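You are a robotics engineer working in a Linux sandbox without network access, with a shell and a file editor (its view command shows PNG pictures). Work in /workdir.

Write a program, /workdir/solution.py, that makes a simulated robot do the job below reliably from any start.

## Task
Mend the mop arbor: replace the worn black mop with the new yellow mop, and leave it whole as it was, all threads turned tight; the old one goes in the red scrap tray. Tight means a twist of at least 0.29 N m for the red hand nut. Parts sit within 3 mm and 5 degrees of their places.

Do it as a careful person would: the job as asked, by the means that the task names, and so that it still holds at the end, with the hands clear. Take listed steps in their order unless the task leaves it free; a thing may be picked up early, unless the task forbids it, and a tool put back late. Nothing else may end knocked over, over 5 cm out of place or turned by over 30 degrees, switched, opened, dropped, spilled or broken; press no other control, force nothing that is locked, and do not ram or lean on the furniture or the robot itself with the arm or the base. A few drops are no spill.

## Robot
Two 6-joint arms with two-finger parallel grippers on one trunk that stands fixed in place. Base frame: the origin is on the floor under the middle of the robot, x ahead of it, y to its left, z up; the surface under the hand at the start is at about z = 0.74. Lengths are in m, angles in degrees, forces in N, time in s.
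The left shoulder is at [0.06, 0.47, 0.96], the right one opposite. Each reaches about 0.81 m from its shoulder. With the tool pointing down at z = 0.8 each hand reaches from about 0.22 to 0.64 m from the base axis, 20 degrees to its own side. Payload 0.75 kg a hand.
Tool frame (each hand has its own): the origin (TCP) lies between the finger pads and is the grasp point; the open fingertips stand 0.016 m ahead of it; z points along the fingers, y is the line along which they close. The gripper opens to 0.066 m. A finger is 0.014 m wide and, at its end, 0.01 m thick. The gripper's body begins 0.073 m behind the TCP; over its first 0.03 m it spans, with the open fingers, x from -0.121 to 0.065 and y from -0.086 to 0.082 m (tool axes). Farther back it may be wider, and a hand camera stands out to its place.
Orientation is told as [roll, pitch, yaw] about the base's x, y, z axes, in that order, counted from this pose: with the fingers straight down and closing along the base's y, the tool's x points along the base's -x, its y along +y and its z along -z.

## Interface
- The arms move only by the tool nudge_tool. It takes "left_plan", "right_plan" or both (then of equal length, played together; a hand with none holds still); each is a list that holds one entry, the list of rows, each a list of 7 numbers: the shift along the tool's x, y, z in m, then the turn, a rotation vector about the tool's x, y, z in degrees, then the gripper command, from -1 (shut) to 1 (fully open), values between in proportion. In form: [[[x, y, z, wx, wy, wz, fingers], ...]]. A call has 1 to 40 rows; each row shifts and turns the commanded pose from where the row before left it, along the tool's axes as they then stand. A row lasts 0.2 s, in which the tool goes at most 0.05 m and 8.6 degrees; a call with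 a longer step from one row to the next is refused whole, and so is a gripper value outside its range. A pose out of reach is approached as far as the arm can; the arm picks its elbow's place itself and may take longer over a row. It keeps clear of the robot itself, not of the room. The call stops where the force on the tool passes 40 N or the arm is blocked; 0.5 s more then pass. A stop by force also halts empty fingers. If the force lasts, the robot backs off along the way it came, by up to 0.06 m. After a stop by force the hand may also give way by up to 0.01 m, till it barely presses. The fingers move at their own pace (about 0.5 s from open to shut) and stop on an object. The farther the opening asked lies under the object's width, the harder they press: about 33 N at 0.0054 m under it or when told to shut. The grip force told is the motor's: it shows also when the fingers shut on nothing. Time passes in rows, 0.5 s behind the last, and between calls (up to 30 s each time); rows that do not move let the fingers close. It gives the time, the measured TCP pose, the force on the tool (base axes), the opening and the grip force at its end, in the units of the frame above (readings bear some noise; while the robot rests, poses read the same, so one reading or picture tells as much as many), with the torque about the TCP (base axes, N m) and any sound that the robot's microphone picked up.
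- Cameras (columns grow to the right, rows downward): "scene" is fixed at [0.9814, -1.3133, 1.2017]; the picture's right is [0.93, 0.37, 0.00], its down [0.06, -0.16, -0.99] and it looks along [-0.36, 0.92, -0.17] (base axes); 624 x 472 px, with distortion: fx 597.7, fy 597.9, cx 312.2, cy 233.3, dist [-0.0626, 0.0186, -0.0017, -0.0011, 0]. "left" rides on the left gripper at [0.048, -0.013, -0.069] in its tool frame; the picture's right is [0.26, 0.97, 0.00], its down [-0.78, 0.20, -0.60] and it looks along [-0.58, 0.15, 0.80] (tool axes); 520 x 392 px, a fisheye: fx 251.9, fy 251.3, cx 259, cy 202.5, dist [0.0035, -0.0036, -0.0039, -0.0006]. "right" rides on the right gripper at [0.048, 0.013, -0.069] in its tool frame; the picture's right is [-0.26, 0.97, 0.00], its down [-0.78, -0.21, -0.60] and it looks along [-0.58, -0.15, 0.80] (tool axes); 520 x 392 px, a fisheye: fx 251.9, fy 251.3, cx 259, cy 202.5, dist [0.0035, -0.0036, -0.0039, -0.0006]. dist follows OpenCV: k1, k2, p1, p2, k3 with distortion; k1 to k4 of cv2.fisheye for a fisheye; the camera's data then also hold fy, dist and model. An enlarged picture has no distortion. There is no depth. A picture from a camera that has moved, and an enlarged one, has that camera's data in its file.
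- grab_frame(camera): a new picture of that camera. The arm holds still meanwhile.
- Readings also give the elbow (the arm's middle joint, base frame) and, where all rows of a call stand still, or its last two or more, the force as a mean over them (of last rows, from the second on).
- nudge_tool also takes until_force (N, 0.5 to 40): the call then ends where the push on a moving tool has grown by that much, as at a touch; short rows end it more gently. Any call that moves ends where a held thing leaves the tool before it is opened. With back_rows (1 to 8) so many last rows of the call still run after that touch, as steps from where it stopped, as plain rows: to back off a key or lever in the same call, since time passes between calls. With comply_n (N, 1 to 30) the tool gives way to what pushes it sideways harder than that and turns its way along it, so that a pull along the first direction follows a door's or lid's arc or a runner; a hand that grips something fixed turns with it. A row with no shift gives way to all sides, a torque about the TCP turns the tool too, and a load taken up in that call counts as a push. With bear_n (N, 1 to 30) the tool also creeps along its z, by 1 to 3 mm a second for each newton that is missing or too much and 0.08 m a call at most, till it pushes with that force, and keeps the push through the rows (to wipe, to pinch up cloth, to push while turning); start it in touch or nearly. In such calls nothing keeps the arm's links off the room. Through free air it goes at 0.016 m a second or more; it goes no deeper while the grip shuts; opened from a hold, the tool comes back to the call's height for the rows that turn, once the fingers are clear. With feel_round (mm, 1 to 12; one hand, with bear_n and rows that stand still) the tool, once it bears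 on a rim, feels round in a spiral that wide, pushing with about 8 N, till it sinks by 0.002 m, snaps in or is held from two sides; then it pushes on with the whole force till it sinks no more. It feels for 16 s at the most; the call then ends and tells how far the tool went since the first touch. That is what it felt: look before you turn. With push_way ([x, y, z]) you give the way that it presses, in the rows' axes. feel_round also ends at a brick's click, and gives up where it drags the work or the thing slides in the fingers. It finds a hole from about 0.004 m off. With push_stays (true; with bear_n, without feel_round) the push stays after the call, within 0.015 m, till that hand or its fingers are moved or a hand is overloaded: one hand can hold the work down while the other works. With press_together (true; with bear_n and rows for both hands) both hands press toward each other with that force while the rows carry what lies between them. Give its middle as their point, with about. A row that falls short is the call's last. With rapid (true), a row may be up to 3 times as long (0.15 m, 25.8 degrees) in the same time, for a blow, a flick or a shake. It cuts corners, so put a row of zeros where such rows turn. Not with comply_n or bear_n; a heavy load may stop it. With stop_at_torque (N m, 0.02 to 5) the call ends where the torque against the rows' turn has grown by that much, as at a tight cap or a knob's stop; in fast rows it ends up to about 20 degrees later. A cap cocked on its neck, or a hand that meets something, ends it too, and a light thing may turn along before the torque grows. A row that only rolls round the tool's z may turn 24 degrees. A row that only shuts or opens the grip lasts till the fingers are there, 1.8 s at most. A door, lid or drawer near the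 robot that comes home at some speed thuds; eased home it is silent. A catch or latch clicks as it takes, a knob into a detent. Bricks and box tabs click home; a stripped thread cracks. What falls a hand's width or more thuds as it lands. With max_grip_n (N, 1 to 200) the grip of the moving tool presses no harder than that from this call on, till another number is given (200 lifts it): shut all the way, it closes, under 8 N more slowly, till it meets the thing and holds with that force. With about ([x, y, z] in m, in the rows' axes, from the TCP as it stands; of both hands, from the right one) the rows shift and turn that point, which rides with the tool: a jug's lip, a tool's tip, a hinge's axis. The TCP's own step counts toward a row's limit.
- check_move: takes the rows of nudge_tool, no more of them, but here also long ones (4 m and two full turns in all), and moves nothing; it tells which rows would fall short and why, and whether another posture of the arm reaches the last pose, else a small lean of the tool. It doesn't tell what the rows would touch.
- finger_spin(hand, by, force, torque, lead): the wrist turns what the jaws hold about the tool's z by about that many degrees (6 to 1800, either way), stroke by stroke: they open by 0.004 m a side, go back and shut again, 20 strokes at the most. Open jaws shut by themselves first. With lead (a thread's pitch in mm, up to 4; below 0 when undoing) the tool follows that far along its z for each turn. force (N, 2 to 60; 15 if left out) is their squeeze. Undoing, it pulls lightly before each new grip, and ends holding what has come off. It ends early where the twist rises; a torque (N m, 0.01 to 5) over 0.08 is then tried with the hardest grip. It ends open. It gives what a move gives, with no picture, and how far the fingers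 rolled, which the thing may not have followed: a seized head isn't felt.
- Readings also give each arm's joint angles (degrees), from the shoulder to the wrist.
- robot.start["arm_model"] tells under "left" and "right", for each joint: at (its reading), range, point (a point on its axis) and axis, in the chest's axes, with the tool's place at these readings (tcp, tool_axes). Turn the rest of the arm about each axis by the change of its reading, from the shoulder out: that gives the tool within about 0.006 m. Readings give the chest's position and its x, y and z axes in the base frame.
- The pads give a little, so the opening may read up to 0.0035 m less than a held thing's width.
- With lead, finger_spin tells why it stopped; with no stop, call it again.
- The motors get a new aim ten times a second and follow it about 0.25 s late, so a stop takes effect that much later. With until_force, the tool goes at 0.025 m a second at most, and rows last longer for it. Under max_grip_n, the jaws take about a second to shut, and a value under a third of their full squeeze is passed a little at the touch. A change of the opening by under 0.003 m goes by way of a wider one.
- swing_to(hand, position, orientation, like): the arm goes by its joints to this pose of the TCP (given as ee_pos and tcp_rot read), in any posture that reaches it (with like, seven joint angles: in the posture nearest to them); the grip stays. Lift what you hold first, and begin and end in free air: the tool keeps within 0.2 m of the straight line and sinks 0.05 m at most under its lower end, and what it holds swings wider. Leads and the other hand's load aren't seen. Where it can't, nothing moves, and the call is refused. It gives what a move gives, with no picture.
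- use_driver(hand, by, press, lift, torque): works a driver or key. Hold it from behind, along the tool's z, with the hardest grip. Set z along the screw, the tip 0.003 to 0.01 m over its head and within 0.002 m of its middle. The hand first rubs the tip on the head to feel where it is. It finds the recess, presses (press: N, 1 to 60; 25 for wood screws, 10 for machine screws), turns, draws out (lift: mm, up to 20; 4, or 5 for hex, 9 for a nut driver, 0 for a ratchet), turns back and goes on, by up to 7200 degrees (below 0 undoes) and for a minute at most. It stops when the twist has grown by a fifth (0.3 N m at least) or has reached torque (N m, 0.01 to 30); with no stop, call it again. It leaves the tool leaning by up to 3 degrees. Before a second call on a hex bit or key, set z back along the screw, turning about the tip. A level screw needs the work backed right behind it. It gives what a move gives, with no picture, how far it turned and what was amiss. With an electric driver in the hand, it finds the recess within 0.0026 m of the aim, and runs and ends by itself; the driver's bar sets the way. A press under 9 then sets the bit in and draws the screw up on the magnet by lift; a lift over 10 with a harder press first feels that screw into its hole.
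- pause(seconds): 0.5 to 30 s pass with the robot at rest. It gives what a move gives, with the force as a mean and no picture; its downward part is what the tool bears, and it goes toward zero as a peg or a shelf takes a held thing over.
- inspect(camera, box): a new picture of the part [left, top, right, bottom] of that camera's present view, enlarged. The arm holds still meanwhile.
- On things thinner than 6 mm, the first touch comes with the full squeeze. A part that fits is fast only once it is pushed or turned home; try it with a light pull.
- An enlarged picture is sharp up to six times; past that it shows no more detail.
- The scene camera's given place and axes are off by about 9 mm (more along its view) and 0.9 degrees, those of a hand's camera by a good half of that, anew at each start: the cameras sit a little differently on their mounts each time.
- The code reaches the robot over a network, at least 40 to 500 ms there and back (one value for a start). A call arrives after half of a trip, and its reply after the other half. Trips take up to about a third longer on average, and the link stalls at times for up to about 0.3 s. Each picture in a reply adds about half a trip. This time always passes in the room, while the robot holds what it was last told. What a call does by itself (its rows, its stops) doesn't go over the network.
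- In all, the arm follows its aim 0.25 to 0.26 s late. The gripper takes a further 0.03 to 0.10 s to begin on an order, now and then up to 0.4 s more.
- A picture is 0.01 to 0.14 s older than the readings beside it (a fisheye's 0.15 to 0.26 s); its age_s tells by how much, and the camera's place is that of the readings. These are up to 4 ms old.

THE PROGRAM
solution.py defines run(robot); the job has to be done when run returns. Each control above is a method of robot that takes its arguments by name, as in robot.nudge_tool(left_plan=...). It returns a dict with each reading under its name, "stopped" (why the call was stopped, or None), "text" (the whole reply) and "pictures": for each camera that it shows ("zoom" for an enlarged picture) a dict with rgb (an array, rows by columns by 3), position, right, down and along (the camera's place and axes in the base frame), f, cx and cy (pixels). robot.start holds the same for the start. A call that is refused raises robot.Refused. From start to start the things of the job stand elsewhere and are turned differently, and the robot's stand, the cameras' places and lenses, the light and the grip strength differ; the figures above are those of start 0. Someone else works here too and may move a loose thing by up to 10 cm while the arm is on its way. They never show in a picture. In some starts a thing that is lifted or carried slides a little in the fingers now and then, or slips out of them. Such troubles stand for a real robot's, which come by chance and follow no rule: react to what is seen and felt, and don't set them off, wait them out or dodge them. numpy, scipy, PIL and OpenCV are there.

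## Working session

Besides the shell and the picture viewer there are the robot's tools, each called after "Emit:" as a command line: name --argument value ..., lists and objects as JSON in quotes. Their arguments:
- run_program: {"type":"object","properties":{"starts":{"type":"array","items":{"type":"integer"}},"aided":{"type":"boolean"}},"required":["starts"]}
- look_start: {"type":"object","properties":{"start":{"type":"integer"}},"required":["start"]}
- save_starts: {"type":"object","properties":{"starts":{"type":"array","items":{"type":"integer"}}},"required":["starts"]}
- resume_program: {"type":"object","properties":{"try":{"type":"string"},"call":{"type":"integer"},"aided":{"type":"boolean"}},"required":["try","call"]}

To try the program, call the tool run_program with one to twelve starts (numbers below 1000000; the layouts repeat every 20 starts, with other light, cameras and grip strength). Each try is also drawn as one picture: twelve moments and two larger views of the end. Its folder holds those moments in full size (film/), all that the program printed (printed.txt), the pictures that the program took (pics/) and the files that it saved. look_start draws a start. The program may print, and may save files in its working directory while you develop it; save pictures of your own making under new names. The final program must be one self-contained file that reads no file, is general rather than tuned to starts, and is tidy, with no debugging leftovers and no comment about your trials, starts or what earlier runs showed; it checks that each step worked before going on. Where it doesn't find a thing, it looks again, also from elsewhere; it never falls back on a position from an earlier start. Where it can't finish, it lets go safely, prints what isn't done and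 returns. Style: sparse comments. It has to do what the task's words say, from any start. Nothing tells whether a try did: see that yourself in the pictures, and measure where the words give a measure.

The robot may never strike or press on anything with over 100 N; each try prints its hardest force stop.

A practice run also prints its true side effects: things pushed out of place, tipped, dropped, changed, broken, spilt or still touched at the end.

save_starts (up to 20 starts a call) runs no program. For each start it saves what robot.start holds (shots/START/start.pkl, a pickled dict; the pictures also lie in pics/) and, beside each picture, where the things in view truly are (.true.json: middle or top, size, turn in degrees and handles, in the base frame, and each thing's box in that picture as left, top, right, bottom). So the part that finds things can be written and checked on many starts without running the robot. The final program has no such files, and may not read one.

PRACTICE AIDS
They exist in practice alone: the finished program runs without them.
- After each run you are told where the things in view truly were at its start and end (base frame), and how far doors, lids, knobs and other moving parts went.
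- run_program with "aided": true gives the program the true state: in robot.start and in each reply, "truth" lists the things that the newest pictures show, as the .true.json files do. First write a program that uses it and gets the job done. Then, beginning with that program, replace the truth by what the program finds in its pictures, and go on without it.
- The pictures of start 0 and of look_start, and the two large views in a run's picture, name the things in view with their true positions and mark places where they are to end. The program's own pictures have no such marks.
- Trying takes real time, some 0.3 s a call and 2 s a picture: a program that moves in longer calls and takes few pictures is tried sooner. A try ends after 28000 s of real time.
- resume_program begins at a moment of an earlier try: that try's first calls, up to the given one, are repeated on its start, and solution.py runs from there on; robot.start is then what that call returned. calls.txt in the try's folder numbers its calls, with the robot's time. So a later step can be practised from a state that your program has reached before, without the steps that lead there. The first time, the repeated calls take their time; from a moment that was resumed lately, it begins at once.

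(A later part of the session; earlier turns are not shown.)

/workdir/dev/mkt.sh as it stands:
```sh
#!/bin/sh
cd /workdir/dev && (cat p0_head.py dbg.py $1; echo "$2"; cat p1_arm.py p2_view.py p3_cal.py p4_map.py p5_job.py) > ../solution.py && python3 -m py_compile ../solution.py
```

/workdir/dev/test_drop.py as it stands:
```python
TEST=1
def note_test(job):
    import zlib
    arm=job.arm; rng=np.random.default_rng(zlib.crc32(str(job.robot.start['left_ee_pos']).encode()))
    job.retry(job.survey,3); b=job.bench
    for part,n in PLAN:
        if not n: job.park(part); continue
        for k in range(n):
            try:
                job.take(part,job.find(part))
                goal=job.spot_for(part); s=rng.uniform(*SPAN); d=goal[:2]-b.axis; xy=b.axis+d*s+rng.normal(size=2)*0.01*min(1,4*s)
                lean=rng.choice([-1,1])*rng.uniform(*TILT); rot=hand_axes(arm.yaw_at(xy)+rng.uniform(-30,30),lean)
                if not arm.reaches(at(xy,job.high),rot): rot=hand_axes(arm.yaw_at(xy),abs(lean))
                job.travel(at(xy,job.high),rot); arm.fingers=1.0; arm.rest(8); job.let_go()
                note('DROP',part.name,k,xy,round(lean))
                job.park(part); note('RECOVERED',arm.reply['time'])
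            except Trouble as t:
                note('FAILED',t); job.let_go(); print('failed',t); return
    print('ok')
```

```bash
cd /workdir/runs; d=$(ls | tail -1 | cut -c1-3); for s in ${d}_*; do echo "#### $s"; cut -c1-170 $s/out.txt | grep  '^==\|STOP\|TROUBLE\|FAILED\|^down\|gripped\|^other\|rolled\|placed\|calib'; done
```

```text
#### 036_start27
calibrated 16 17 0.2465 [0.     0.0563 0.0269 0.9501 1.2177 1.0718] [-2.8  4.1  2.6] [-0.442  -0.4549  0.1247] [0.3409 0.1243 0.8806] [0.292  0.2786 0.7386]
== FLIP 43.1
other [-21.5   9.5  -4.7] [[-0.6731 -0.6107  0.4171]
down [-0.2  2.   0.9] t 104.8 pos [0.2913 0.2788 0.7681] z [-0.1 -0.4] F [ 0.8 -1.5 -3.3] gap 0.0659 q6 129 
gripped t 107.4 pos [0.2914 0.2783 0.7683] z [-0.1 -0.6] F [ 0.1 -0.7 -0.2] gap 0.049 q6 129 
other in [ 0.4  1.4 -3.5][ 0.4  0.3 -0.5] t 133.0 pos [0.3413 0.1257 1.0151] z [24.1 52. ] F [1.9 1.6 2. ] gap 0.04 q6 91 ["right joints allow a turn about the tool's z o
other shut t 136.0 pos [0.3422 0.1243 1.0087] z [24.7 51.7] F [2.1 2.9 0.1] gap 0.0118 q6 90 ["right joints allow a turn about the tool's z of: [80.0, -260.0]"]
rolled t 150.1 pos [0.3395 0.1246 1.0189] z [24.4 51.8] F [ 0.6 -0.3 -6.7] gap 0.0118 q6 -91 ["right joints allow a turn about the tool's z of: [260.0, -80.0]"]
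down [1.9 0.3 5. ] t 162.1 pos [0.3016 0.2033 1.0371] z [-0.4 -0.2] F [ 0.  -0.5 -1.5] gap 0.066 q6 114 
gripped t 164.1 pos [0.3009 0.2034 1.0375] z [-0.4 -0.1] F [-2.5  2.4  0.5] gap 0.0612 q6 114 
== FLIPPED 176.7
placed [1.7 1.4 2.5] t 191.6 pos [0.2993 0.6016 0.7656] z [-1.2  0.3] F [-0.2 -0.3 16.9] gap 0.0611 q6 -35 
== RECOVER 196.9
== yellow mop 0 202.7
other [-21.1   8.   -6.1] [[-0.6753 -0.6077  0.418 ]
down [-1.3 -0.1 -6.5] t 258.1 pos [0.2908 0.6017 0.7763] z [0.5 0.3] F [-8.3 -3.7 24.8] gap 0.066 q6 -19 
down [-1.3 -1.  -6.4] t 266.5 pos [0.2908 0.603  0.7763] z [0.5 0.2] F [-11.3  -4.4  28.1] gap 0.066 q6 -19 
STOP left stopped in row 3 (left hand): the force on the tool passed its limit at 47 N (the readings t 273.3 pos [0.2924 0.6037 0.7772] z [1.  0.3] F [-0.3 -1.2  8.1] gap
TROUBLE stopped in row 3 (left hand): the force on the tool passed its limit at 47 N (the readings are from after the stop); the commanded pose is now the measured one 27
== yellow mop 1 287.3
other [-22.3   9.7  -2.4] [[-0.6965 -0.6077  0.3816]
down [-2.4 -0.7 -7.1] t 345.8 pos [0.2922 0.6027 0.7768] z [0.6 0.2] F [-8.6 -3.5 25.9] gap 0.066 q6 -19 
down [2.4 2.4 4.7] t 355.3 pos [0.2874 0.5999 0.7654] z [-0.6 -0.3] F [ 2.1  1.7 -2.1] gap 0.066 q6 -18 
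down [ 0.6 -1.5  1.9] t 364.7 pos [0.2895 0.6029 0.7687] z [-0.3  0.2] F [ 0.6  1.6 -1. ] gap 0.066 q6 -18 
gripped t 367.7 pos [0.2899 0.6027 0.769 ] z [-0.3  0.1] F [-0.3 -0.7  0.2] gap 0.0602 q6 -19 
other in [-0.4 -0.1  0.3][0.3 0.8 0.9] t 392.9 pos [0.3405 0.1242 1.0189] z [24.3 51.9] F [-6.2 -9.5  1. ] gap 0.0398 q6 90 ["right joints allow a turn about the tool's z
other shut t 396.1 pos [0.3419 0.1246 1.0146] z [24.5 51.8] F [-2.3 -3.5  0.1] gap 0.0117 q6 91 ["right joints allow a turn about the tool's z of: [80.0, -260.0]"]
rolled t 408.6 pos [0.3415 0.1244 1.0192] z [24.6 51.8] F [ 3.5  6.5 -2.5] gap 0.0114 q6 -91 ["right joints allow a turn about the tool's z of: [260.0, -80.0]"]
down [-0.8 -0.6 -1.1] t 415.8 pos [0.3394 0.1893 1.0501] z [ 0.2 -0.1] F [ 2.1 -3.1  2.5] gap 0.0657 q6 112 
gripped t 417.9 pos [0.3394 0.1893 1.05  ] z [ 0.2 -0.1] F [ 2.  -2.7  2.6] gap 0.0494 q6 112 
placed [-0.5 -0.7  0.9] t 444.0 pos [0.3743 0.3893 0.7703] z [-2.   0.4] F [-8.   0.1  9.8] gap 0.0494 q6 0 
== yellow mop 2 446.0
== RECOVERED 449.5
#### 036_start30
calibrated 16 17 0.3482 [-0.  -0.5 -0.5 -1.9  3.2  1.8] [ 0.5 -5.6 -3.5] [-0.2445 -0.2537 -0.6602] [0.3426 0.1309 0.8886] [0.2913 0.4362 0.7466]
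== FLIP 40.5
other [-15.3  14.7  -3.4] [[-0.6355 -0.6188  0.4617]
down [ 1.6  0.9 -0. ] t 101.6 pos [0.2934 0.4351 0.7731] z [-0.1 -0.1] F [ 0.6  0.6 -2.8] gap 0.066 q6 0 
gripped t 104.2 pos [0.2925 0.4334 0.7734] z [-0.2 -0.1] F [2.2 0.9 0.3] gap 0.0492 q6 0 
other in [ 0.3  0.2 -0.1][ 0.2 -0.   0.8] t 127.5 pos [0.3429 0.1311 1.0265] z [24.3 51.9] F [-5.  -5.9  2. ] gap 0.0395 q6 90 ["right joints allow a turn about the tool'
other shut t 130.4 pos [0.3434 0.1311 1.027 ] z [24.3 51.9] F [-2.3 -3.1  0.2] gap 0.0124 q6 91 ["right joints allow a turn about the tool's z of: [80.0, -260.0]"]
rolled t 143.6 pos [0.342  0.1312 1.0263] z [24.5 51.8] F [-0.5  0.7 -4.1] gap 0.0117 q6 -90 ["right joints allow a turn about the tool's z of: [260.0, -80.0]"]
down [-1.2  0.1  2.6] t 153.6 pos [0.3136 0.2154 1.0367] z [0. 0.] F [ 2.  -1.5 -0.9] gap 0.0661 q6 111 
gripped t 155.5 pos [0.312  0.2148 1.037 ] z [0.1 0.1] F [-0.6  1.2  0.4] gap 0.0614 q6 110 
== FLIPPED 168.0
STOP left stopped in row 8 (left hand): the held thing left the tool; the commanded pose is now the  t 177.5 pos [0.3432 0.4839 0.8265] z [ 0.4 -1. ] F [ 1.   1.1 -2.6] g
FAILED stopped in row 8 (left hand): the held thing left the tool; the commanded pose is now the measured one
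#### 036_start33
calibrated 16 18 0.2945 [ 0.   0.2 -0.3  2.8 -0.6 -0.8] [ 4.4  0.  -6.4] [-0.1789  0.1455  0.0599] [0.3452 0.1689 0.8807] [0.288  0.38   0.7387]
== FLIP 39.7
other [  3.5 -20.9   7.8] [[-0.7613 -0.4724  0.4441]
down [1.7 0.1 0.2] t 102.4 pos [0.2884 0.3793 0.7691] z [-0.1  0.2] F [ 2.1  0.9 -1.7] gap 0.0662 q6 10 
gripped t 105.1 pos [0.2882 0.379  0.7693] z [-0.1  0.1] F [1.4 1.1 0.5] gap 0.0492 q6 10 
other in [-0.2  1.3  0.4][-0.1 -0.9 -0.7] t 129.5 pos [0.345  0.1702 1.0191] z [23.3 52.3] F [-2.3 -7.5  1.8] gap 0.0396 q6 90 ["right joints allow a turn about the tool'
other shut t 132.4 pos [0.3444 0.1706 1.0201] z [23.3 52.3] F [-1.6 -6.3 -0.4] gap 0.012 q6 89 ["right joints allow a turn about the tool's z of: [80.0, -260.0]"]
rolled t 146.4 pos [0.346  0.1687 1.0183] z [23.7 52.2] F [ 1.1  2.  -7.1] gap 0.0121 q6 -91 ["right joints allow a turn about the tool's z of: [260.0, -80.0]"]
down [ 1.  -0.2  4.4] t 155.1 pos [0.3357 0.2158 1.038 ] z [-0.1 -0. ] F [ 0.6 -0.3 -2.3] gap 0.0661 q6 108 
gripped t 156.6 pos [0.3347 0.2157 1.0382] z [-0.2  0.1] F [ 2.9 -2.4 -0.2] gap 0.0604 q6 107 
== FLIPPED 169.1
placed [-0.1 -0.2  1.7] t 183.3 pos [0.2792 0.6612 0.7655] z [-2.7 -0.4] F [-6.2 -6.7 18.3] gap 0.06 q6 -33 
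== RECOVER 188.5
== yellow mop 0 193.4
other [  2.4 -21.3   7.4] [[-0.7522 -0.4405  0.49  ]
down [ 1.  -0.2 -0.1] t 248.3 pos [0.2801 0.6591 0.7706] z [-0.2 -0.2] F [ 0.3  0.  -2. ] gap 0.066 q6 -37 
gripped t 250.2 pos [0.2807 0.6597 0.7707] z [-0.  -0.1] F [2.7 1.9 0.8] gap 0.0601 q6 -37 
other in [-0.   0.2 -0.5][-1.2  0.4 -0.3] t 275.9 pos [0.3452 0.1691 1.0182] z [23.4 52.3] F [ -5.5 -11.1   1.5] gap 0.0402 q6 90 ["right joints allow a turn about the to
other shut t 278.8 pos [0.3438 0.1704 1.0207] z [23.2 52.4] F [-1.1 -0.3  0.9] gap 0.0121 q6 90 ["right joints allow a turn about the tool's z of: [80.0, -260.0]"]
rolled t 294.8 pos [0.3441 0.1698 1.0196] z [22.8 52.6] F [ 1.2  5.1 -3.8] gap 0.0121 q6 -89 ["right joints allow a turn about the tool's z of: [260.0, -80.0]"]
down [-0.9 -0.5 -0.6] t 302.2 pos [0.3704 0.1994 1.0503] z [ 0.2 -0. ] F [ 0.4 -0.5 -0.8] gap 0.0659 q6 106 
gripped t 304.2 pos [0.3701 0.1995 1.0506] z [0.1 0. ] F [ 1.2 -0.3 -0.5] gap 0.0491 q6 106 
placed [-0.8 -0.1  0.6] t 329.8 pos [0.3018 0.4776 0.77  ] z [-1.9  0.8] F [-4.2 -1.  12.3] gap 0.0494 q6 -27 
== yellow mop 1 331.8
== RECOVERED 340.3
```

```bash
cd /workdir/dev; cat summ.py tsum.py; sh mkt.sh test_drop.py "PLAN=[(NUT,0),(COLLAR,0),(FLANGE,4)]; SPAN=(0.1,0.9); TILT=(0,30)" && echo built
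```

```text
import sys,glob,re,os
for d in sorted(glob.glob(f'/workdir/runs/{sys.argv[1]}_*'),key=lambda s:int(s.split('start')[1])):
    if not os.path.exists(d+'/out.txt'): continue
    L=open(d+'/out.txt').read().split('\n'); print(os.path.basename(d),open(d+'/printed.txt').read().strip()[:70] if os.path.exists(d+'/printed.txt') else '')
    part=''
    for i,l in enumerate(L):
        if l.startswith('=='): part=l[3:]
        if l.startswith('TROUBLE'):
            l=re.sub(r'stopped in row \d+ \(left hand\): ','',l); l=re.sub(r'(; the commanded.*one|\(the readings.*?\))','',l); print('   ',i+1,part.rsplit(' ',1)[0],'|',l[8:])
        if l.startswith('tight'): print('   ',l[:16])
import sys,glob,re,os
for d in sorted(glob.glob(f'/workdir/runs/{sys.argv[1]}_*'),key=lambda s:int(s.split('start')[1])):
    print('#',os.path.basename(d),end=''); tt=None
    for i,l in enumerate(open(d+'/out.txt')):
        l=l.rstrip()
        if l.startswith('DROP'): print('\n',i+1,l[5:],end=': '); tt=None
        m=re.search(r'true tilt (\d+)',l)
        if m and m.group(1)!=tt and l.startswith('  see') and ' tint 0.0' not in l: tt=m.group(1); print('t'+tt,end=' ')
        if l.startswith('TROUBLE'): print('[%d %s]'%(i+1,re.sub(r' [0-9.]+ \[.*','',l[8:]).replace('the ','').replace('hand nut','').replace('stopped in ','')[:40]),end=' ')
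        if l.startswith('placed'): print('P',end=' ')
        if l.startswith(('RECOVERED','FAILED')): print(l[:6],end=' ')
    print()
built
```

Emit:
run_program --starts '[30,25,22]' --aided true

```text
start 30: the program ran to its end; ended at 465 s after 354 calls; force stops 0; side effects: arbor flange was dropped, not set down; picture: runs/037_start30/film.png
truly, at the start (base frame, m): brown arbor mop middle [0.347, 0.126, 0.781], turned -45.0 degrees; new yellow mop middle [0.298, 0.433, 0.751], turned -92.0 degrees; blue arbor mop middle [0.347, 0.126, 0.825], turned -45.0 degrees; white arbor mop middle [0.347, 0.126, 0.847], turned -45.0 degrees; steel clamp flange middle [0.347, 0.126, 0.864], turned -45.0 degrees; brass collar middle [0.347, 0.126, 0.876], turned -45.0 degrees; red hand nut middle [0.347, 0.126, 0.891], turned -45.0 degrees; worn black mop middle [0.347, 0.126, 0.803], turned -45.0 degrees; red scrap tray top [0.587, 0.084, 0.744], turned -45.0 degrees; leaflet middle [0.642, 0.474, 0.873], turned -47.0 degrees
truly, at the end (base frame, m): brown arbor mop middle [0.347, 0.126, 0.781], turned -45.0 degrees; new yellow mop middle [0.298, 0.433, 0.751], turned -92.0 degrees; blue arbor mop middle [0.347, 0.126, 0.825], turned -45.0 degrees; white arbor mop middle [0.347, 0.126, 0.847], turned -45.0 degrees; steel clamp flange middle [0.479, 0.357, 0.746], turned -15.0 degrees; brass collar middle [0.486, 0.267, 0.746], turned -19.0 degrees; red hand nut middle [0.39, 0.317, 0.749], turned -114.0 degrees; worn black mop middle [0.347, 0.126, 0.803], turned -45.0 degrees; red scrap tray top [0.587, 0.084, 0.744], turned -45.0 degrees; leaflet middle [0.642, 0.474, 0.873], turned -47.0 degrees; red scrap tray middle [0.587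, 0.084, 0.755], turned -45.0 degrees
ok

start 25: the program ran to its end; ended at 711 s after 445 calls; force stops 0; side effects: arbor flange was dropped, not set down; picture: runs/037_start25/film.png
truly, at the start (base frame, m): brown arbor mop middle [0.347, 0.126, 0.781], turned -45.0 degrees; new yellow mop middle [0.313, 0.351, 0.751], turned -74.0 degrees; blue arbor mop middle [0.347, 0.126, 0.825], turned -45.0 degrees; white arbor mop middle [0.347, 0.126, 0.847], turned -45.0 degrees; steel clamp flange middle [0.347, 0.126, 0.864], turned -45.0 degrees; brass collar middle [0.347, 0.126, 0.876], turned -45.0 degrees; red hand nut middle [0.347, 0.126, 0.891], turned -45.0 degrees; worn black mop middle [0.347, 0.126, 0.803], turned -45.0 degrees; red scrap tray top [0.587, 0.084, 0.744], turned -45.0 degrees; red scrap tray middle [0.587, 0.084, 0.755], turned -45.0 degrees
truly, at the end (base frame, m): brown arbor mop middle [0.346, 0.126, 0.781], turned -45.0 degrees; new yellow mop middle [0.313, 0.351, 0.751], turned -74.0 degrees; blue arbor mop middle [0.346, 0.126, 0.825], turned -45.0 degrees; white arbor mop middle [0.346, 0.126, 0.847], turned -47.0 degrees; steel clamp flange middle [0.291, 0.738, 0.746], turned 156.0 degrees; brass collar middle [0.447, 0.385, 0.746], turned -127.0 degrees; red hand nut middle [0.426, 0.328, 0.749], turned -93.0 degrees; worn black mop middle [0.346, 0.126, 0.803], turned -45.0 degrees; red scrap tray top [0.587, 0.083, 0.744], turned -45.0 degrees
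ok

start 22: the program ran to its end; ended at 493 s after 351 calls; force stops 0; side effects: arbor flange was dropped, not set down; picture: runs/037_start22/film.png
truly, at the start (base frame, m): brown arbor mop middle [0.347, 0.126, 0.781], turned -45.0 degrees; new yellow mop middle [0.305, 0.416, 0.751], turned -149.0 degrees; blue arbor mop middle [0.347, 0.126, 0.825], turned -45.0 degrees; white arbor mop middle [0.347, 0.126, 0.847], turned -45.0 degrees; steel clamp flange middle [0.347, 0.126, 0.864], turned -45.0 degrees; brass collar middle [0.347, 0.126, 0.876], turned -45.0 degrees; red hand nut middle [0.347, 0.126, 0.891], turned -45.0 degrees; worn black mop middle [0.347, 0.126, 0.803], turned -45.0 degrees; red scrap tray top [0.587, 0.084, 0.744], turned -45.0 degrees; leaflet middle [0.658, 0.448, 0.873], turned -44.0 degrees; red scrap tray middle [0.587, 0.084, 0.755], turned -45.0 degrees
truly, at the end (base frame, m): brown arbor mop middle [0.347, 0.126, 0.781], turned -45.0 degrees; new yellow mop middle [0.292, 0.472, 0.751], turned -151.0 degrees; blue arbor mop middle [0.347, 0.126, 0.825], turned -45.0 degrees; white arbor mop middle [0.347, 0.126, 0.847], turned -45.0 degrees; steel clamp flange middle [0.437, 0.389, 0.746], turned -104.0 degrees; brass collar middle [0.512, 0.263, 0.746], turned -19.0 degrees; red hand nut middle [0.445, 0.213, 0.749], turned -169.0 degrees; worn black mop middle [0.347, 0.126, 0.803], turned -45.0 degrees; red scrap tray top [0.587, 0.084, 0.744], turned -45.0 degrees; leaflet middle [0.658, 0.448, 0.873], turned -44.0 degrees; red scrap tray middle [0.587, 0.084, 0.755], turned -45.0 degrees
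ok
```

```bash
cd /workdir/runs; d=$(ls | tail -1 | cut -c1-3); for s in ${d}_*; do echo "#### $s"; cut -c1-170 $s/out.txt | grep  '^==\|STOP\|TROUBLE\|FAILED\|^DROP\|RECOV\|^other \[\|calib'; done
```

```text
#### 037_start22
calibrated 16 16 0.2432 [ 0.      0.0645 -0.146   0.1836  1.0166 -1.8757] [ 2.7 -2.  -3. ] [ 0.416  -0.2496  0.1215] [0.3434 0.1252 0.8812] [0.3023 0.4164 0.7392]
== hand nut 0 39.2
== hand nut 1 134.3
== collar 0 137.9
== collar 1 173.7
DROP clamp flange 0 [0.42   0.3565] 8
== clamp flange 0 205.1
== clamp flange 1 256.9
RECOVERED 264.9
DROP clamp flange 1 [0.3809 0.2432] -2
== clamp flange 0 290.2
== clamp flange 1 334.5
RECOVERED 345.3
DROP clamp flange 2 [0.3189 0.4686] -8
== clamp flange 0 368.4
== clamp flange 1 412.4
RECOVERED 423.1
DROP clamp flange 3 [0.3183 0.3299] 26
== clamp flange 0 449.6
== clamp flange 1 489.2
RECOVERED 492.7
#### 037_start25
calibrated 16 17 0.2276 [-0.      0.4369  0.136  -1.819   0.6537  1.1216] [ 3.2  1.7 -1.3] [-0.4982 -0.5301  0.08  ] [0.3453 0.1298 0.8795] [0.3088 0.3539 0.7375]
== hand nut 0 44.9
== hand nut 1 148.5
== collar 0 152.6
== collar 1 195.2
DROP clamp flange 0 [0.3047 0.5953] -29
== clamp flange 0 232.9
== clamp flange 1 281.3
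RECOVERED 289.7
DROP clamp flange 1 [0.4108 0.1864] 2
== clamp flange 0 319.1
other [ 5.7 -0.9  7. ] [[-0.7416 -0.4494  0.4981]
== clamp flange 1 506.6
RECOVERED 509.5
DROP clamp flange 2 [0.4894 0.233 ] -20
== clamp flange 0 537.1
== clamp flange 1 590.1
RECOVERED 593.2
DROP clamp flange 3 [0.4103 0.1916] 28
== clamp flange 0 622.0
== clamp flange 1 707.3
RECOVERED 710.5
#### 037_start30
calibrated 15 17 0.3654 [ 0.   0.1 -0.1 -2.2  2.3  2.7] [ 0.2 -5.  -3.7] [-0.2533 -0.1547  0.0449] [0.345  0.1301 0.8811] [0.2923 0.4375 0.7391]
== hand nut 0 39.0
== hand nut 1 126.6
== collar 0 129.6
== collar 1 170.1
DROP clamp flange 0 [0.4216 0.2627] 18
== clamp flange 0 200.4
== clamp flange 1 254.7
RECOVERED 258.1
DROP clamp flange 1 [0.4941 0.229 ] -1
== clamp flange 0 280.4
== clamp flange 1 321.6
RECOVERED 324.7
DROP clamp flange 2 [0.5063 0.2495] 17
== clamp flange 0 347.2
== clamp flange 1 387.6
RECOVERED 391.1
DROP clamp flange 3 [0.3228 0.2421] 9
== clamp flange 0 416.6
== clamp flange 1 456.6
RECOVERED 464.8
```

```bash
cd /workdir/dev; python3 final.py; cp ../solution.py final_v4.py; mkdir -p v4; cp p0_head.py p1_arm.py p2_view.py p3_cal.py p4_map.py p5_job.py v4/; sh mk.sh
```

```text
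1768 lines; long: []
```

Emit:
run_program --starts '[36,37,38,39,40,41,42,43,44,45,46,47]'

```text
start 36: the program ran to its end; ended at 822 s after 578 calls; force stops 0; side effects: none; picture: runs/038_start36/film.png
truly, at the start (base frame, m): brown arbor mop middle [0.347, 0.126, 0.781], turned -45.0 degrees; new yellow mop middle [0.353, 0.438, 0.751], turned -81.0 degrees; blue arbor mop middle [0.347, 0.126, 0.825], turned -45.0 degrees; white arbor mop middle [0.347, 0.126, 0.847], turned -45.0 degrees; steel clamp flange middle [0.347, 0.126, 0.864], turned -45.0 degrees; brass collar middle [0.347, 0.126, 0.876], turned -45.0 degrees; red hand nut middle [0.347, 0.126, 0.891], turned -45.0 degrees; worn black mop middle [0.347, 0.126, 0.803], turned -45.0 degrees; red scrap tray top [0.587, 0.084, 0.744], turned -45.0 degrees; leaflet middle [0.668, 0.446, 0.873], turned -44.0 degrees; red scrap tray middle [0.587, 0.084, 0.755], turned -45.0 degrees
truly, at the end (base frame, m): brown arbor mop middle [0.347, 0.126, 0.781], turned -45.0 degrees; new yellow mop middle [0.346, 0.126, 0.803], turned -105.0 degrees; blue arbor mop middle [0.346, 0.127, 0.825], turned -56.0 degrees; white arbor mop middle [0.347, 0.127, 0.847], turned -54.0 degrees; steel clamp flange middle [0.346, 0.127, 0.864], turned -44.0 degrees; brass collar middle [0.347, 0.127, 0.876], turned -34.0 degrees; red hand nut middle [0.347, 0.126, 0.891], turned -176.0 degrees; worn black mop middle [0.585, 0.084, 0.755], turned -32.0 degrees; red scrap tray top [0.587, 0.084, 0.744], turned -45.0 degrees; red scrap tray middle [0.587, 0.084, 0.755], turned -45.0 degrees; leaflet middle [0.668, 0.446, 0.873], turned -44.0 degrees
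The yellow mop is on, the nut is tight and the black mop is in the scrap tray.

start 37: the program ran to its end; ended at 923 s after 587 calls; force stops 0; side effects: none; picture: runs/038_start37/film.png
truly, at the start (base frame, m): brown arbor mop middle [0.347, 0.126, 0.781], turned -45.0 degrees; new yellow mop middle [0.305, 0.425, 0.751], turned 166.0 degrees; blue arbor mop middle [0.347, 0.126, 0.825], turned -45.0 degrees; white arbor mop middle [0.347, 0.126, 0.847], turned -45.0 degrees; steel clamp flange middle [0.347, 0.126, 0.864], turned -45.0 degrees; brass collar middle [0.347, 0.126, 0.876], turned -45.0 degrees; red hand nut middle [0.347, 0.126, 0.891], turned -45.0 degrees; worn black mop middle [0.347, 0.126, 0.803], turned -45.0 degrees; red scrap tray top [0.587, 0.084, 0.744], turned -45.0 degrees; red scrap tray middle [0.587, 0.084, 0.755], turned -45.0 degrees
truly, at the end (base frame, m): brown arbor mop middle [0.347, 0.126, 0.781], turned -45.0 degrees; new yellow mop middle [0.346, 0.127, 0.803], turned 123.0 degrees; blue arbor mop middle [0.346, 0.126, 0.825], turned -64.0 degrees; white arbor mop middle [0.347, 0.127, 0.847], turned -25.0 degrees; steel clamp flange middle [0.347, 0.126, 0.864], turned -54.0 degrees; brass collar middle [0.346, 0.127, 0.876], turned -44.0 degrees; red hand nut middle [0.347, 0.126, 0.891], turned -167.0 degrees; worn black mop middle [0.586, 0.083, 0.755], turned -32.0 degrees; red scrap tray top [0.587, 0.084, 0.744], turned -45.0 degrees; red scrap tray middle [0.587, 0.084, 0.755], turned -45.0 degrees; leaflet middle [0.657, 0.455, 0.873], turned -47.0 degrees
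The yellow mop is on, the nut is tight and the black mop is in the scrap tray.

start 38: the program ran to its end; ended at 981 s after 559 calls; force stops 0; side effects: none; picture: runs/038_start38/film.png
truly, at the start (base frame, m): brown arbor mop middle [0.347, 0.176, 0.781], turned -45.0 degrees; new yellow mop middle [0.328, 0.368, 0.751], turned 140.0 degrees; blue arbor mop middle [0.347, 0.176, 0.825], turned -45.0 degrees; white arbor mop middle [0.347, 0.176, 0.847], turned -45.0 degrees; steel clamp flange middle [0.347, 0.176, 0.864], turned -45.0 degrees; brass collar middle [0.347, 0.176, 0.876], turned -45.0 degrees; red hand nut middle [0.347, 0.176, 0.891], turned -45.0 degrees; worn black mop middle [0.347, 0.176, 0.803], turned -45.0 degrees; red scrap tray top [0.587, 0.134, 0.744], turned -45.0 degrees
truly, at the end (base frame, m): brown arbor mop middle [0.347, 0.176, 0.781], turned -45.0 degrees; new yellow mop middle [0.346, 0.176, 0.803], turned 115.0 degrees; blue arbor mop middle [0.346, 0.176, 0.825], turned -44.0 degrees; white arbor mop middle [0.346, 0.176, 0.847], turned -45.0 degrees; steel clamp flange middle [0.346, 0.176, 0.864], turned -55.0 degrees; brass collar middle [0.346, 0.177, 0.876], turned -45.0 degrees; red hand nut middle [0.347, 0.176, 0.891], turned -174.0 degrees; worn black mop middle [0.587, 0.133, 0.755], turned -32.0 degrees; red scrap tray top [0.587, 0.134, 0.744], turned -45.0 degrees; red scrap tray middle [0.587, 0.134, 0.755], turned -45.0 degrees; leaflet middle [0.667, 0.497, 0.873], turned -45.0 degrees
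The yellow mop is on, the nut is tight and the black mop is in the scrap tray.

start 39: the program ran to its end; ended at 920 s after 604 calls; force stops 0; side effects: none; picture: runs/038_start39/film.png
truly, at the start (base frame, m): brown arbor mop middle [0.347, 0.126, 0.781], turned -45.0 degrees; new yellow mop middle [0.276, 0.357, 0.751], turned 5.0 degrees; blue arbor mop middle [0.347, 0.126, 0.825], turned -45.0 degrees; white arbor mop middle [0.347, 0.126, 0.847], turned -45.0 degrees; steel clamp flange middle [0.347, 0.126, 0.864], turned -45.0 degrees; brass collar middle [0.347, 0.126, 0.876], turned -45.0 degrees; red hand nut middle [0.347, 0.126, 0.891], turned -45.0 degrees; worn black mop middle [0.347, 0.126, 0.803], turned -45.0 degrees; red scrap tray top [0.587, 0.084, 0.744], turned -45.0 degrees; red scrap tray middle [0.587, 0.084, 0.755], turned -45.0 degrees
truly, at the end (base frame, m): brown arbor mop middle [0.347, 0.126, 0.781], turned -45.0 degrees; new yellow mop middle [0.346, 0.126, 0.803], turned -38.0 degrees; blue arbor mop middle [0.347, 0.126, 0.825], turned -45.0 degrees; white arbor mop middle [0.346, 0.126, 0.847], turned -44.0 degrees; steel clamp flange middle [0.347, 0.127, 0.864], turned -123.0 degrees; brass collar middle [0.347, 0.126, 0.876], turned -45.0 degrees; red hand nut middle [0.347, 0.126, 0.891], turned -170.0 degrees; worn black mop middle [0.59, 0.082, 0.755], turned -30.0 degrees; red scrap tray top [0.587, 0.084, 0.744], turned -45.0 degrees; red scrap tray middle [0.587, 0.084, 0.755], turned -45.0 degrees; leaflet middle [0.664, 0.454, 0.873], turned -46.0 degrees
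The yellow mop is on, the nut is tight and the black mop is in the scrap tray.

start 40: the program ran to its end; ended at 1270 s after 787 calls; force stops 0; side effects: none; picture: runs/038_start40/film.png
truly, at the start (base frame, m): brown arbor mop middle [0.347, 0.126, 0.781], turned -45.0 degrees; new yellow mop middle [0.302, 0.445, 0.751], turned -168.0 degrees; blue arbor mop middle [0.347, 0.126, 0.825], turned -45.0 degrees; white arbor mop middle [0.347, 0.126, 0.847], turned -45.0 degrees; steel clamp flange middle [0.347, 0.126, 0.864], turned -45.0 degrees; brass collar middle [0.347, 0.126, 0.876], turned -45.0 degrees; red hand nut middle [0.347, 0.126, 0.891], turned -45.0 degrees; worn black mop middle [0.347, 0.126, 0.803], turned -45.0 degrees; red scrap tray top [0.587, 0.084, 0.744], turned -45.0 degrees; red scrap tray middle [0.587, 0.084, 0.755], turned -45.0 degrees
truly, at the end (base frame, m): brown arbor mop middle [0.347, 0.126, 0.781], turned -45.0 degrees; new yellow mop middle [0.346, 0.126, 0.803], turned 158.0 degrees; blue arbor mop middle [0.346, 0.126, 0.825], turned -48.0 degrees; white arbor mop middle [0.347, 0.126, 0.847], turned -82.0 degrees; steel clamp flange middle [0.346, 0.126, 0.864], turned -64.0 degrees; brass collar middle [0.346, 0.125, 0.876], turned 24.0 degrees; red hand nut middle [0.347, 0.126, 0.891], turned -174.0 degrees; worn black mop middle [0.586, 0.083, 0.755], turned -31.0 degrees; red scrap tray top [0.587, 0.084, 0.744], turned -45.0 degrees; red scrap tray middle [0.587, 0.084, 0.755], turned -45.0 degrees; leaflet middle [0.642, 0.47, 0.873], turned -41.0 degrees
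The yellow mop is on, the nut is tight and the black mop is in the scrap tray.

start 41: the program ran to its end; ended at 1042 s after 572 calls; force stops 0; side effects: none; picture: runs/038_start41/film.png
truly, at the start (base frame, m): brown arbor mop middle [0.347, 0.126, 0.781], turned -45.0 degrees; new yellow mop middle [0.288, 0.3, 0.751], turned 120.0 degrees; blue arbor mop middle [0.347, 0.126, 0.825], turned -45.0 degrees; white arbor mop middle [0.347, 0.126, 0.847], turned -45.0 degrees; steel clamp flange middle [0.347, 0.126, 0.864], turned -45.0 degrees; brass collar middle [0.347, 0.126, 0.876], turned -45.0 degrees; red hand nut middle [0.347, 0.126, 0.891], turned -45.0 degrees; worn black mop middle [0.347, 0.126, 0.803], turned -45.0 degrees; red scrap tray top [0.587, 0.084, 0.744], turned -45.0 degrees; red scrap tray middle [0.587, 0.084, 0.755], turned -45.0 degrees
truly, at the end (base frame, m): brown arbor mop middle [0.346, 0.126, 0.781], turned -45.0 degrees; new yellow mop middle [0.347, 0.126, 0.803], turned 86.0 degrees; blue arbor mop middle [0.346, 0.126, 0.825], turned -76.0 degrees; white arbor mop middle [0.347, 0.126, 0.847], turned -45.0 degrees; steel clamp flange middle [0.347, 0.126, 0.864], turned -28.0 degrees; brass collar middle [0.347, 0.126, 0.876], turned -51.0 degrees; red hand nut middle [0.347, 0.126, 0.891], turned -166.0 degrees; worn black mop middle [0.586, 0.085, 0.755], turned -31.0 degrees; red scrap tray top [0.589, 0.081, 0.744], turned -45.0 degrees; red scrap tray middle [0.589, 0.081, 0.755], turned -45.0 degrees; leaflet middle [0.667, 0.459, 0.873], turned -45.0 degrees
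The yellow mop is on, the nut is tight and the black mop is in the scrap tray.

start 42: the program ran to its end; ended at 1058 s after 657 calls; force stops 0; side effects: none; picture: runs/038_start42/film.png
truly, at the start (base frame, m): brown arbor mop middle [0.347, 0.126, 0.781], turned -45.0 degrees; new yellow mop middle [0.305, 0.416, 0.751], turned -149.0 degrees; blue arbor mop middle [0.347, 0.126, 0.825], turned -45.0 degrees; white arbor mop middle [0.347, 0.126, 0.847], turned -45.0 degrees; steel clamp flange middle [0.347, 0.126, 0.864], turned -45.0 degrees; brass collar middle [0.347, 0.126, 0.876], turned -45.0 degrees; red hand nut middle [0.347, 0.126, 0.891], turned -45.0 degrees; worn black mop middle [0.347, 0.126, 0.803], turned -45.0 degrees; red scrap tray top [0.587, 0.084, 0.744], turned -45.0 degrees; red scrap tray middle [0.587, 0.084, 0.755], turned -45.0 degrees
truly, at the end (base frame, m): brown arbor mop middle [0.346, 0.125, 0.781], turned -45.0 degrees; new yellow mop middle [0.346, 0.126, 0.803], turned 173.0 degrees; blue arbor mop middle [0.347, 0.127, 0.825], turned -75.0 degrees; white arbor mop middle [0.346, 0.127, 0.847], turned -31.0 degrees; steel clamp flange middle [0.347, 0.127, 0.864], turned -55.0 degrees; brass collar middle [0.346, 0.126, 0.876], turned -13.0 degrees; red hand nut middle [0.347, 0.126, 0.891], turned -174.0 degrees; worn black mop middle [0.588, 0.083, 0.755], turned -33.0 degrees; red scrap tray top [0.587, 0.084, 0.744], turned -45.0 degrees; red scrap tray middle [0.587, 0.084, 0.755], turned -45.0 degrees; leaflet middle [0.658, 0.448, 0.873], turned -44.0 degrees
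The yellow mop is on, the nut is tight and the black mop is in the scrap tray.

start 43: the program ran to its end; ended at 798 s after 598 calls; force stops 0; side effects: none; picture: runs/038_start43/film.png
truly, at the start (base frame, m): brown arbor mop middle [0.347, 0.176, 0.781], turned -45.0 degrees; new yellow mop middle [0.316, 0.401, 0.751], turned 146.0 degrees; blue arbor mop middle [0.347, 0.176, 0.825], turned -45.0 degrees; white arbor mop middle [0.347, 0.176, 0.847], turned -45.0 degrees; steel clamp flange middle [0.347, 0.176, 0.864], turned -45.0 degrees; brass collar middle [0.347, 0.176, 0.876], turned -45.0 degrees; red hand nut middle [0.347, 0.176, 0.891], turned -45.0 degrees; worn black mop middle [0.347, 0.176, 0.803], turned -45.0 degrees; red scrap tray top [0.587, 0.134, 0.744], turned -45.0 degrees
truly, at the end (base frame, m): brown arbor mop middle [0.346, 0.175, 0.781], turned -45.0 degrees; new yellow mop middle [0.346, 0.176, 0.803], turned 114.0 degrees; blue arbor mop middle [0.347, 0.177, 0.825], turned 45.0 degrees; white arbor mop middle [0.347, 0.177, 0.847], turned -45.0 degrees; steel clamp flange middle [0.346, 0.176, 0.864], turned -45.0 degrees; brass collar middle [0.347, 0.176, 0.876], turned -45.0 degrees; red hand nut middle [0.347, 0.176, 0.891], turned -15.0 degrees; worn black mop middle [0.586, 0.136, 0.755], turned -32.0 degrees; red scrap tray top [0.587, 0.134, 0.744], turned -45.0 degrees; red scrap tray middle [0.587, 0.134, 0.755], turned -45.0 degrees; leaflet middle [0.667, 0.497, 0.873], turned -45.0 degrees
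The yellow mop is on, the nut is tight and the black mop is in the scrap tray.

start 44: the program ran to its end; ended at 996 s after 582 calls; force stops 0; side effects: none; picture: runs/038_start44/film.png
truly, at the start (base frame, m): brown arbor mop middle [0.347, 0.176, 0.781], turned -45.0 degrees; new yellow mop middle [0.286, 0.357, 0.751], turned -11.0 degrees; blue arbor mop middle [0.347, 0.176, 0.825], turned -45.0 degrees; white arbor mop middle [0.347, 0.176, 0.847], turned -45.0 degrees; steel clamp flange middle [0.347, 0.176, 0.864], turned -45.0 degrees; brass collar middle [0.347, 0.176, 0.876], turned -45.0 degrees; red hand nut middle [0.347, 0.176, 0.891], turned -45.0 degrees; worn black mop middle [0.347, 0.176, 0.803], turned -45.0 degrees; red scrap tray top [0.587, 0.134, 0.744], turned -45.0 degrees
truly, at the end (base frame, m): brown arbor mop middle [0.347, 0.176, 0.781], turned -45.0 degrees; new yellow mop middle [0.346, 0.175, 0.803], turned -51.0 degrees; blue arbor mop middle [0.346, 0.177, 0.825], turned 154.0 degrees; white arbor mop middle [0.346, 0.175, 0.847], turned -105.0 degrees; steel clamp flange middle [0.346, 0.176, 0.864], turned -46.0 degrees; brass collar middle [0.346, 0.176, 0.876], turned -57.0 degrees; red hand nut middle [0.347, 0.176, 0.891], turned 169.0 degrees; worn black mop middle [0.584, 0.132, 0.755], turned -32.0 degrees; red scrap tray top [0.587, 0.134, 0.744], turned -45.0 degrees; red scrap tray middle [0.587, 0.134, 0.755], turned -45.0 degrees; leaflet middle [0.637, 0.509, 0.873], turned -43.0 degrees
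The yellow mop is on, the nut is tight and the black mop is in the scrap tray.

start 45: the program ran to its end; ended at 851 s after 572 calls; force stops 0; side effects: none; picture: runs/038_start45/film.png
truly, at the start (base frame, m): brown arbor mop middle [0.347, 0.126, 0.781], turned -45.0 degrees; new yellow mop middle [0.313, 0.351, 0.751], turned -74.0 degrees; blue arbor mop middle [0.347, 0.126, 0.825], turned -45.0 degrees; white arbor mop middle [0.347, 0.126, 0.847], turned -45.0 degrees; steel clamp flange middle [0.347, 0.126, 0.864], turned -45.0 degrees; brass collar middle [0.347, 0.126, 0.876], turned -45.0 degrees; red hand nut middle [0.347, 0.126, 0.891], turned -45.0 degrees; worn black mop middle [0.347, 0.126, 0.803], turned -45.0 degrees; red scrap tray top [0.587, 0.084, 0.744], turned -45.0 degrees; red scrap tray middle [0.587, 0.084, 0.755], turned -45.0 degrees
truly, at the end (base frame, m): brown arbor mop middle [0.346, 0.126, 0.781], turned -45.0 degrees; new yellow mop middle [0.346, 0.126, 0.803], turned -99.0 degrees; blue arbor mop middle [0.346, 0.126, 0.825], turned 66.0 degrees; white arbor mop middle [0.346, 0.126, 0.847], turned -45.0 degrees; steel clamp flange middle [0.346, 0.126, 0.864], turned -63.0 degrees; brass collar middle [0.346, 0.126, 0.876], turned -44.0 degrees; red hand nut middle [0.347, 0.126, 0.891], turned 175.0 degrees; worn black mop middle [0.584, 0.084, 0.755], turned -31.0 degrees; red scrap tray top [0.587, 0.084, 0.744], turned -45.0 degrees; red scrap tray middle [0.587, 0.084, 0.755], turned -45.0 degrees; leaflet middle [0.665, 0.445, 0.873], turned -44.0 degrees
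The yellow mop is on, the nut is tight and the black mop is in the scrap tray.

start 46: the program ran to its end; ended at 836 s after 598 calls; force stops 0; side effects: none; picture: runs/038_start46/film.png
truly, at the start (base frame, m): brown arbor mop middle [0.347, 0.126, 0.781], turned -45.0 degrees; new yellow mop middle [0.289, 0.321, 0.751], turned 102.0 degrees; blue arbor mop middle [0.347, 0.126, 0.825], turned -45.0 degrees; white arbor mop middle [0.347, 0.126, 0.847], turned -45.0 degrees; steel clamp flange middle [0.347, 0.126, 0.864], turned -45.0 degrees; brass collar middle [0.347, 0.126, 0.876], turned -45.0 degrees; red hand nut middle [0.347, 0.126, 0.891], turned -45.0 degrees; worn black mop middle [0.347, 0.126, 0.803], turned -45.0 degrees; red scrap tray top [0.587, 0.084, 0.744], turned -45.0 degrees; leaflet middle [0.667, 0.447, 0.873], turned -45.0 degrees; red scrap tray middle [0.587, 0.084, 0.755], turned -45.0 degrees
truly, at the end (base frame, m): brown arbor mop middle [0.347, 0.126, 0.781], turned -45.0 degrees; new yellow mop middle [0.346, 0.126, 0.803], turned 56.0 degrees; blue arbor mop middle [0.346, 0.125, 0.825], turned -65.0 degrees; white arbor mop middle [0.346, 0.126, 0.847], turned -66.0 degrees; steel clamp flange middle [0.346, 0.127, 0.864], turned -26.0 degrees; brass collar middle [0.347, 0.126, 0.876], turned -64.0 degrees; red hand nut middle [0.347, 0.126, 0.891], turned -177.0 degrees; worn black mop middle [0.587, 0.081, 0.755], turned -31.0 degrees; red scrap tray top [0.587, 0.084, 0.744], turned -45.0 degrees; red scrap tray middle [0.587, 0.084, 0.755], turned -45.0 degrees; leaflet middle [0.667, 0.447, 0.873], turned -45.0 degrees
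The yellow mop is on, the nut is tight and the black mop is in the scrap tray.

start 47: the program ran to its end; ended at 848 s after 565 calls; force stops 0; side effects: none; picture: runs/038_start47/film.png
truly, at the start (base frame, m): brown arbor mop middle [0.347, 0.126, 0.781], turned -45.0 degrees; new yellow mop middle [0.297, 0.28, 0.751], turned -112.0 degrees; blue arbor mop middle [0.347, 0.126, 0.825], turned -45.0 degrees; white arbor mop middle [0.347, 0.126, 0.847], turned -45.0 degrees; steel clamp flange middle [0.347, 0.126, 0.864], turned -45.0 degrees; brass collar middle [0.347, 0.126, 0.876], turned -45.0 degrees; red hand nut middle [0.347, 0.126, 0.891], turned -45.0 degrees; worn black mop middle [0.347, 0.126, 0.803], turned -45.0 degrees; red scrap tray top [0.587, 0.084, 0.744], turned -45.0 degrees; leaflet middle [0.667, 0.447, 0.873], turned -45.0 degrees; red scrap tray middle [0.587, 0.084, 0.755], turned -45.0 degrees
truly, at the end (base frame, m): brown arbor mop middle [0.346, 0.126, 0.781], turned -45.0 degrees; new yellow mop middle [0.346, 0.127, 0.803], turned -143.0 degrees; blue arbor mop middle [0.346, 0.126, 0.825], turned -54.0 degrees; white arbor mop middle [0.347, 0.126, 0.847], turned -38.0 degrees; steel clamp flange middle [0.346, 0.127, 0.864], turned -7.0 degrees; brass collar middle [0.347, 0.127, 0.876], turned -44.0 degrees; red hand nut middle [0.347, 0.126, 0.891], turned -178.0 degrees; worn black mop middle [0.59, 0.085, 0.755], turned -29.0 degrees; red scrap tray top [0.587, 0.084, 0.744], turned -45.0 degrees; red scrap tray middle [0.587, 0.084, 0.755], turned -45.0 degrees; leaflet middle [0.667, 0.447, 0.873], turned -45.0 degrees
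The yellow mop is on, the nut is tight and the black mop is in the scrap tray.
```

```bash
cd /workdir/runs; d=$(ls | tail -1 | cut -c1-3); python3 ../dev/summ.py $d
```

```text
038_start36 The yellow mop is on, the nut is tight and the black mop is in the scr
    128 black mop 1 | a move fell short 395.2 [0.521  0.1587 1.0048]
    tight 0.61 0.15 
038_start37 The yellow mop is on, the nut is tight and the black mop is in the scr
    136 yellow mop 0 | the held thing left the tool 476.9 [0.3201 0.4293 0.9369]
    tight 0.69 0.16 
038_start38 The yellow mop is on, the nut is tight and the black mop is in the scr
    tight 0.74 0.16 
038_start39 The yellow mop is on, the nut is tight and the black mop is in the scr
    224 collar 0 | the fingers did not get round the collar 665.9 [0.5532 0.2861 0.7763]
    tight 0.67 0.15 
038_start40 The yellow mop is on, the nut is tight and the black mop is in the scr
    38 collar 0 | the held thing left the tool 196.5 [0.349  0.1258 0.9515]
    205 white mop 0 | the held thing left the tool 666.4 [0.3509 0.1982 0.9484]
    241 white mop 1 | the fingers did not close on the white mop 786.4 [0.5034 0.2691 0.7793]
    tight 0.66 0.18 
038_start41 The yellow mop is on, the nut is tight and the black mop is in the scr
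    tight 0.62 0.15 
038_start42 The yellow mop is on, the nut is tight and the black mop is in the scr
    119 black mop 0 | the black mop has slipped 440.4 [0.3422 0.1255 0.9023]
    247 collar 0 | the held thing left the tool 743.8 [0.5114 0.254  0.7844]
    261 collar 1 | the held thing left the tool 779.3 [0.5093 0.2525 0.9606]
    tight 0.75 0.17 
038_start43 The yellow mop is on, the nut is tight and the black mop is in the scr
    tight 0.75 0.15 
038_start44 The yellow mop is on, the nut is tight and the black mop is in the scr
    tight 0.74 0.17 
038_start45 The yellow mop is on, the nut is tight and the black mop is in the scr
    tight 0.70 0.14 
038_start46 The yellow mop is on, the nut is tight and the black mop is in the scr
    tight 0.70 0.16 
    280 hand nut 1 | the nut is not down on the collar 792.7 [0.3356 0.1179 0.9614]
    tight 0.74 0.17 
038_start47 The yellow mop is on, the nut is tight and the black mop is in the scr
    tight 0.61 0.15 
```

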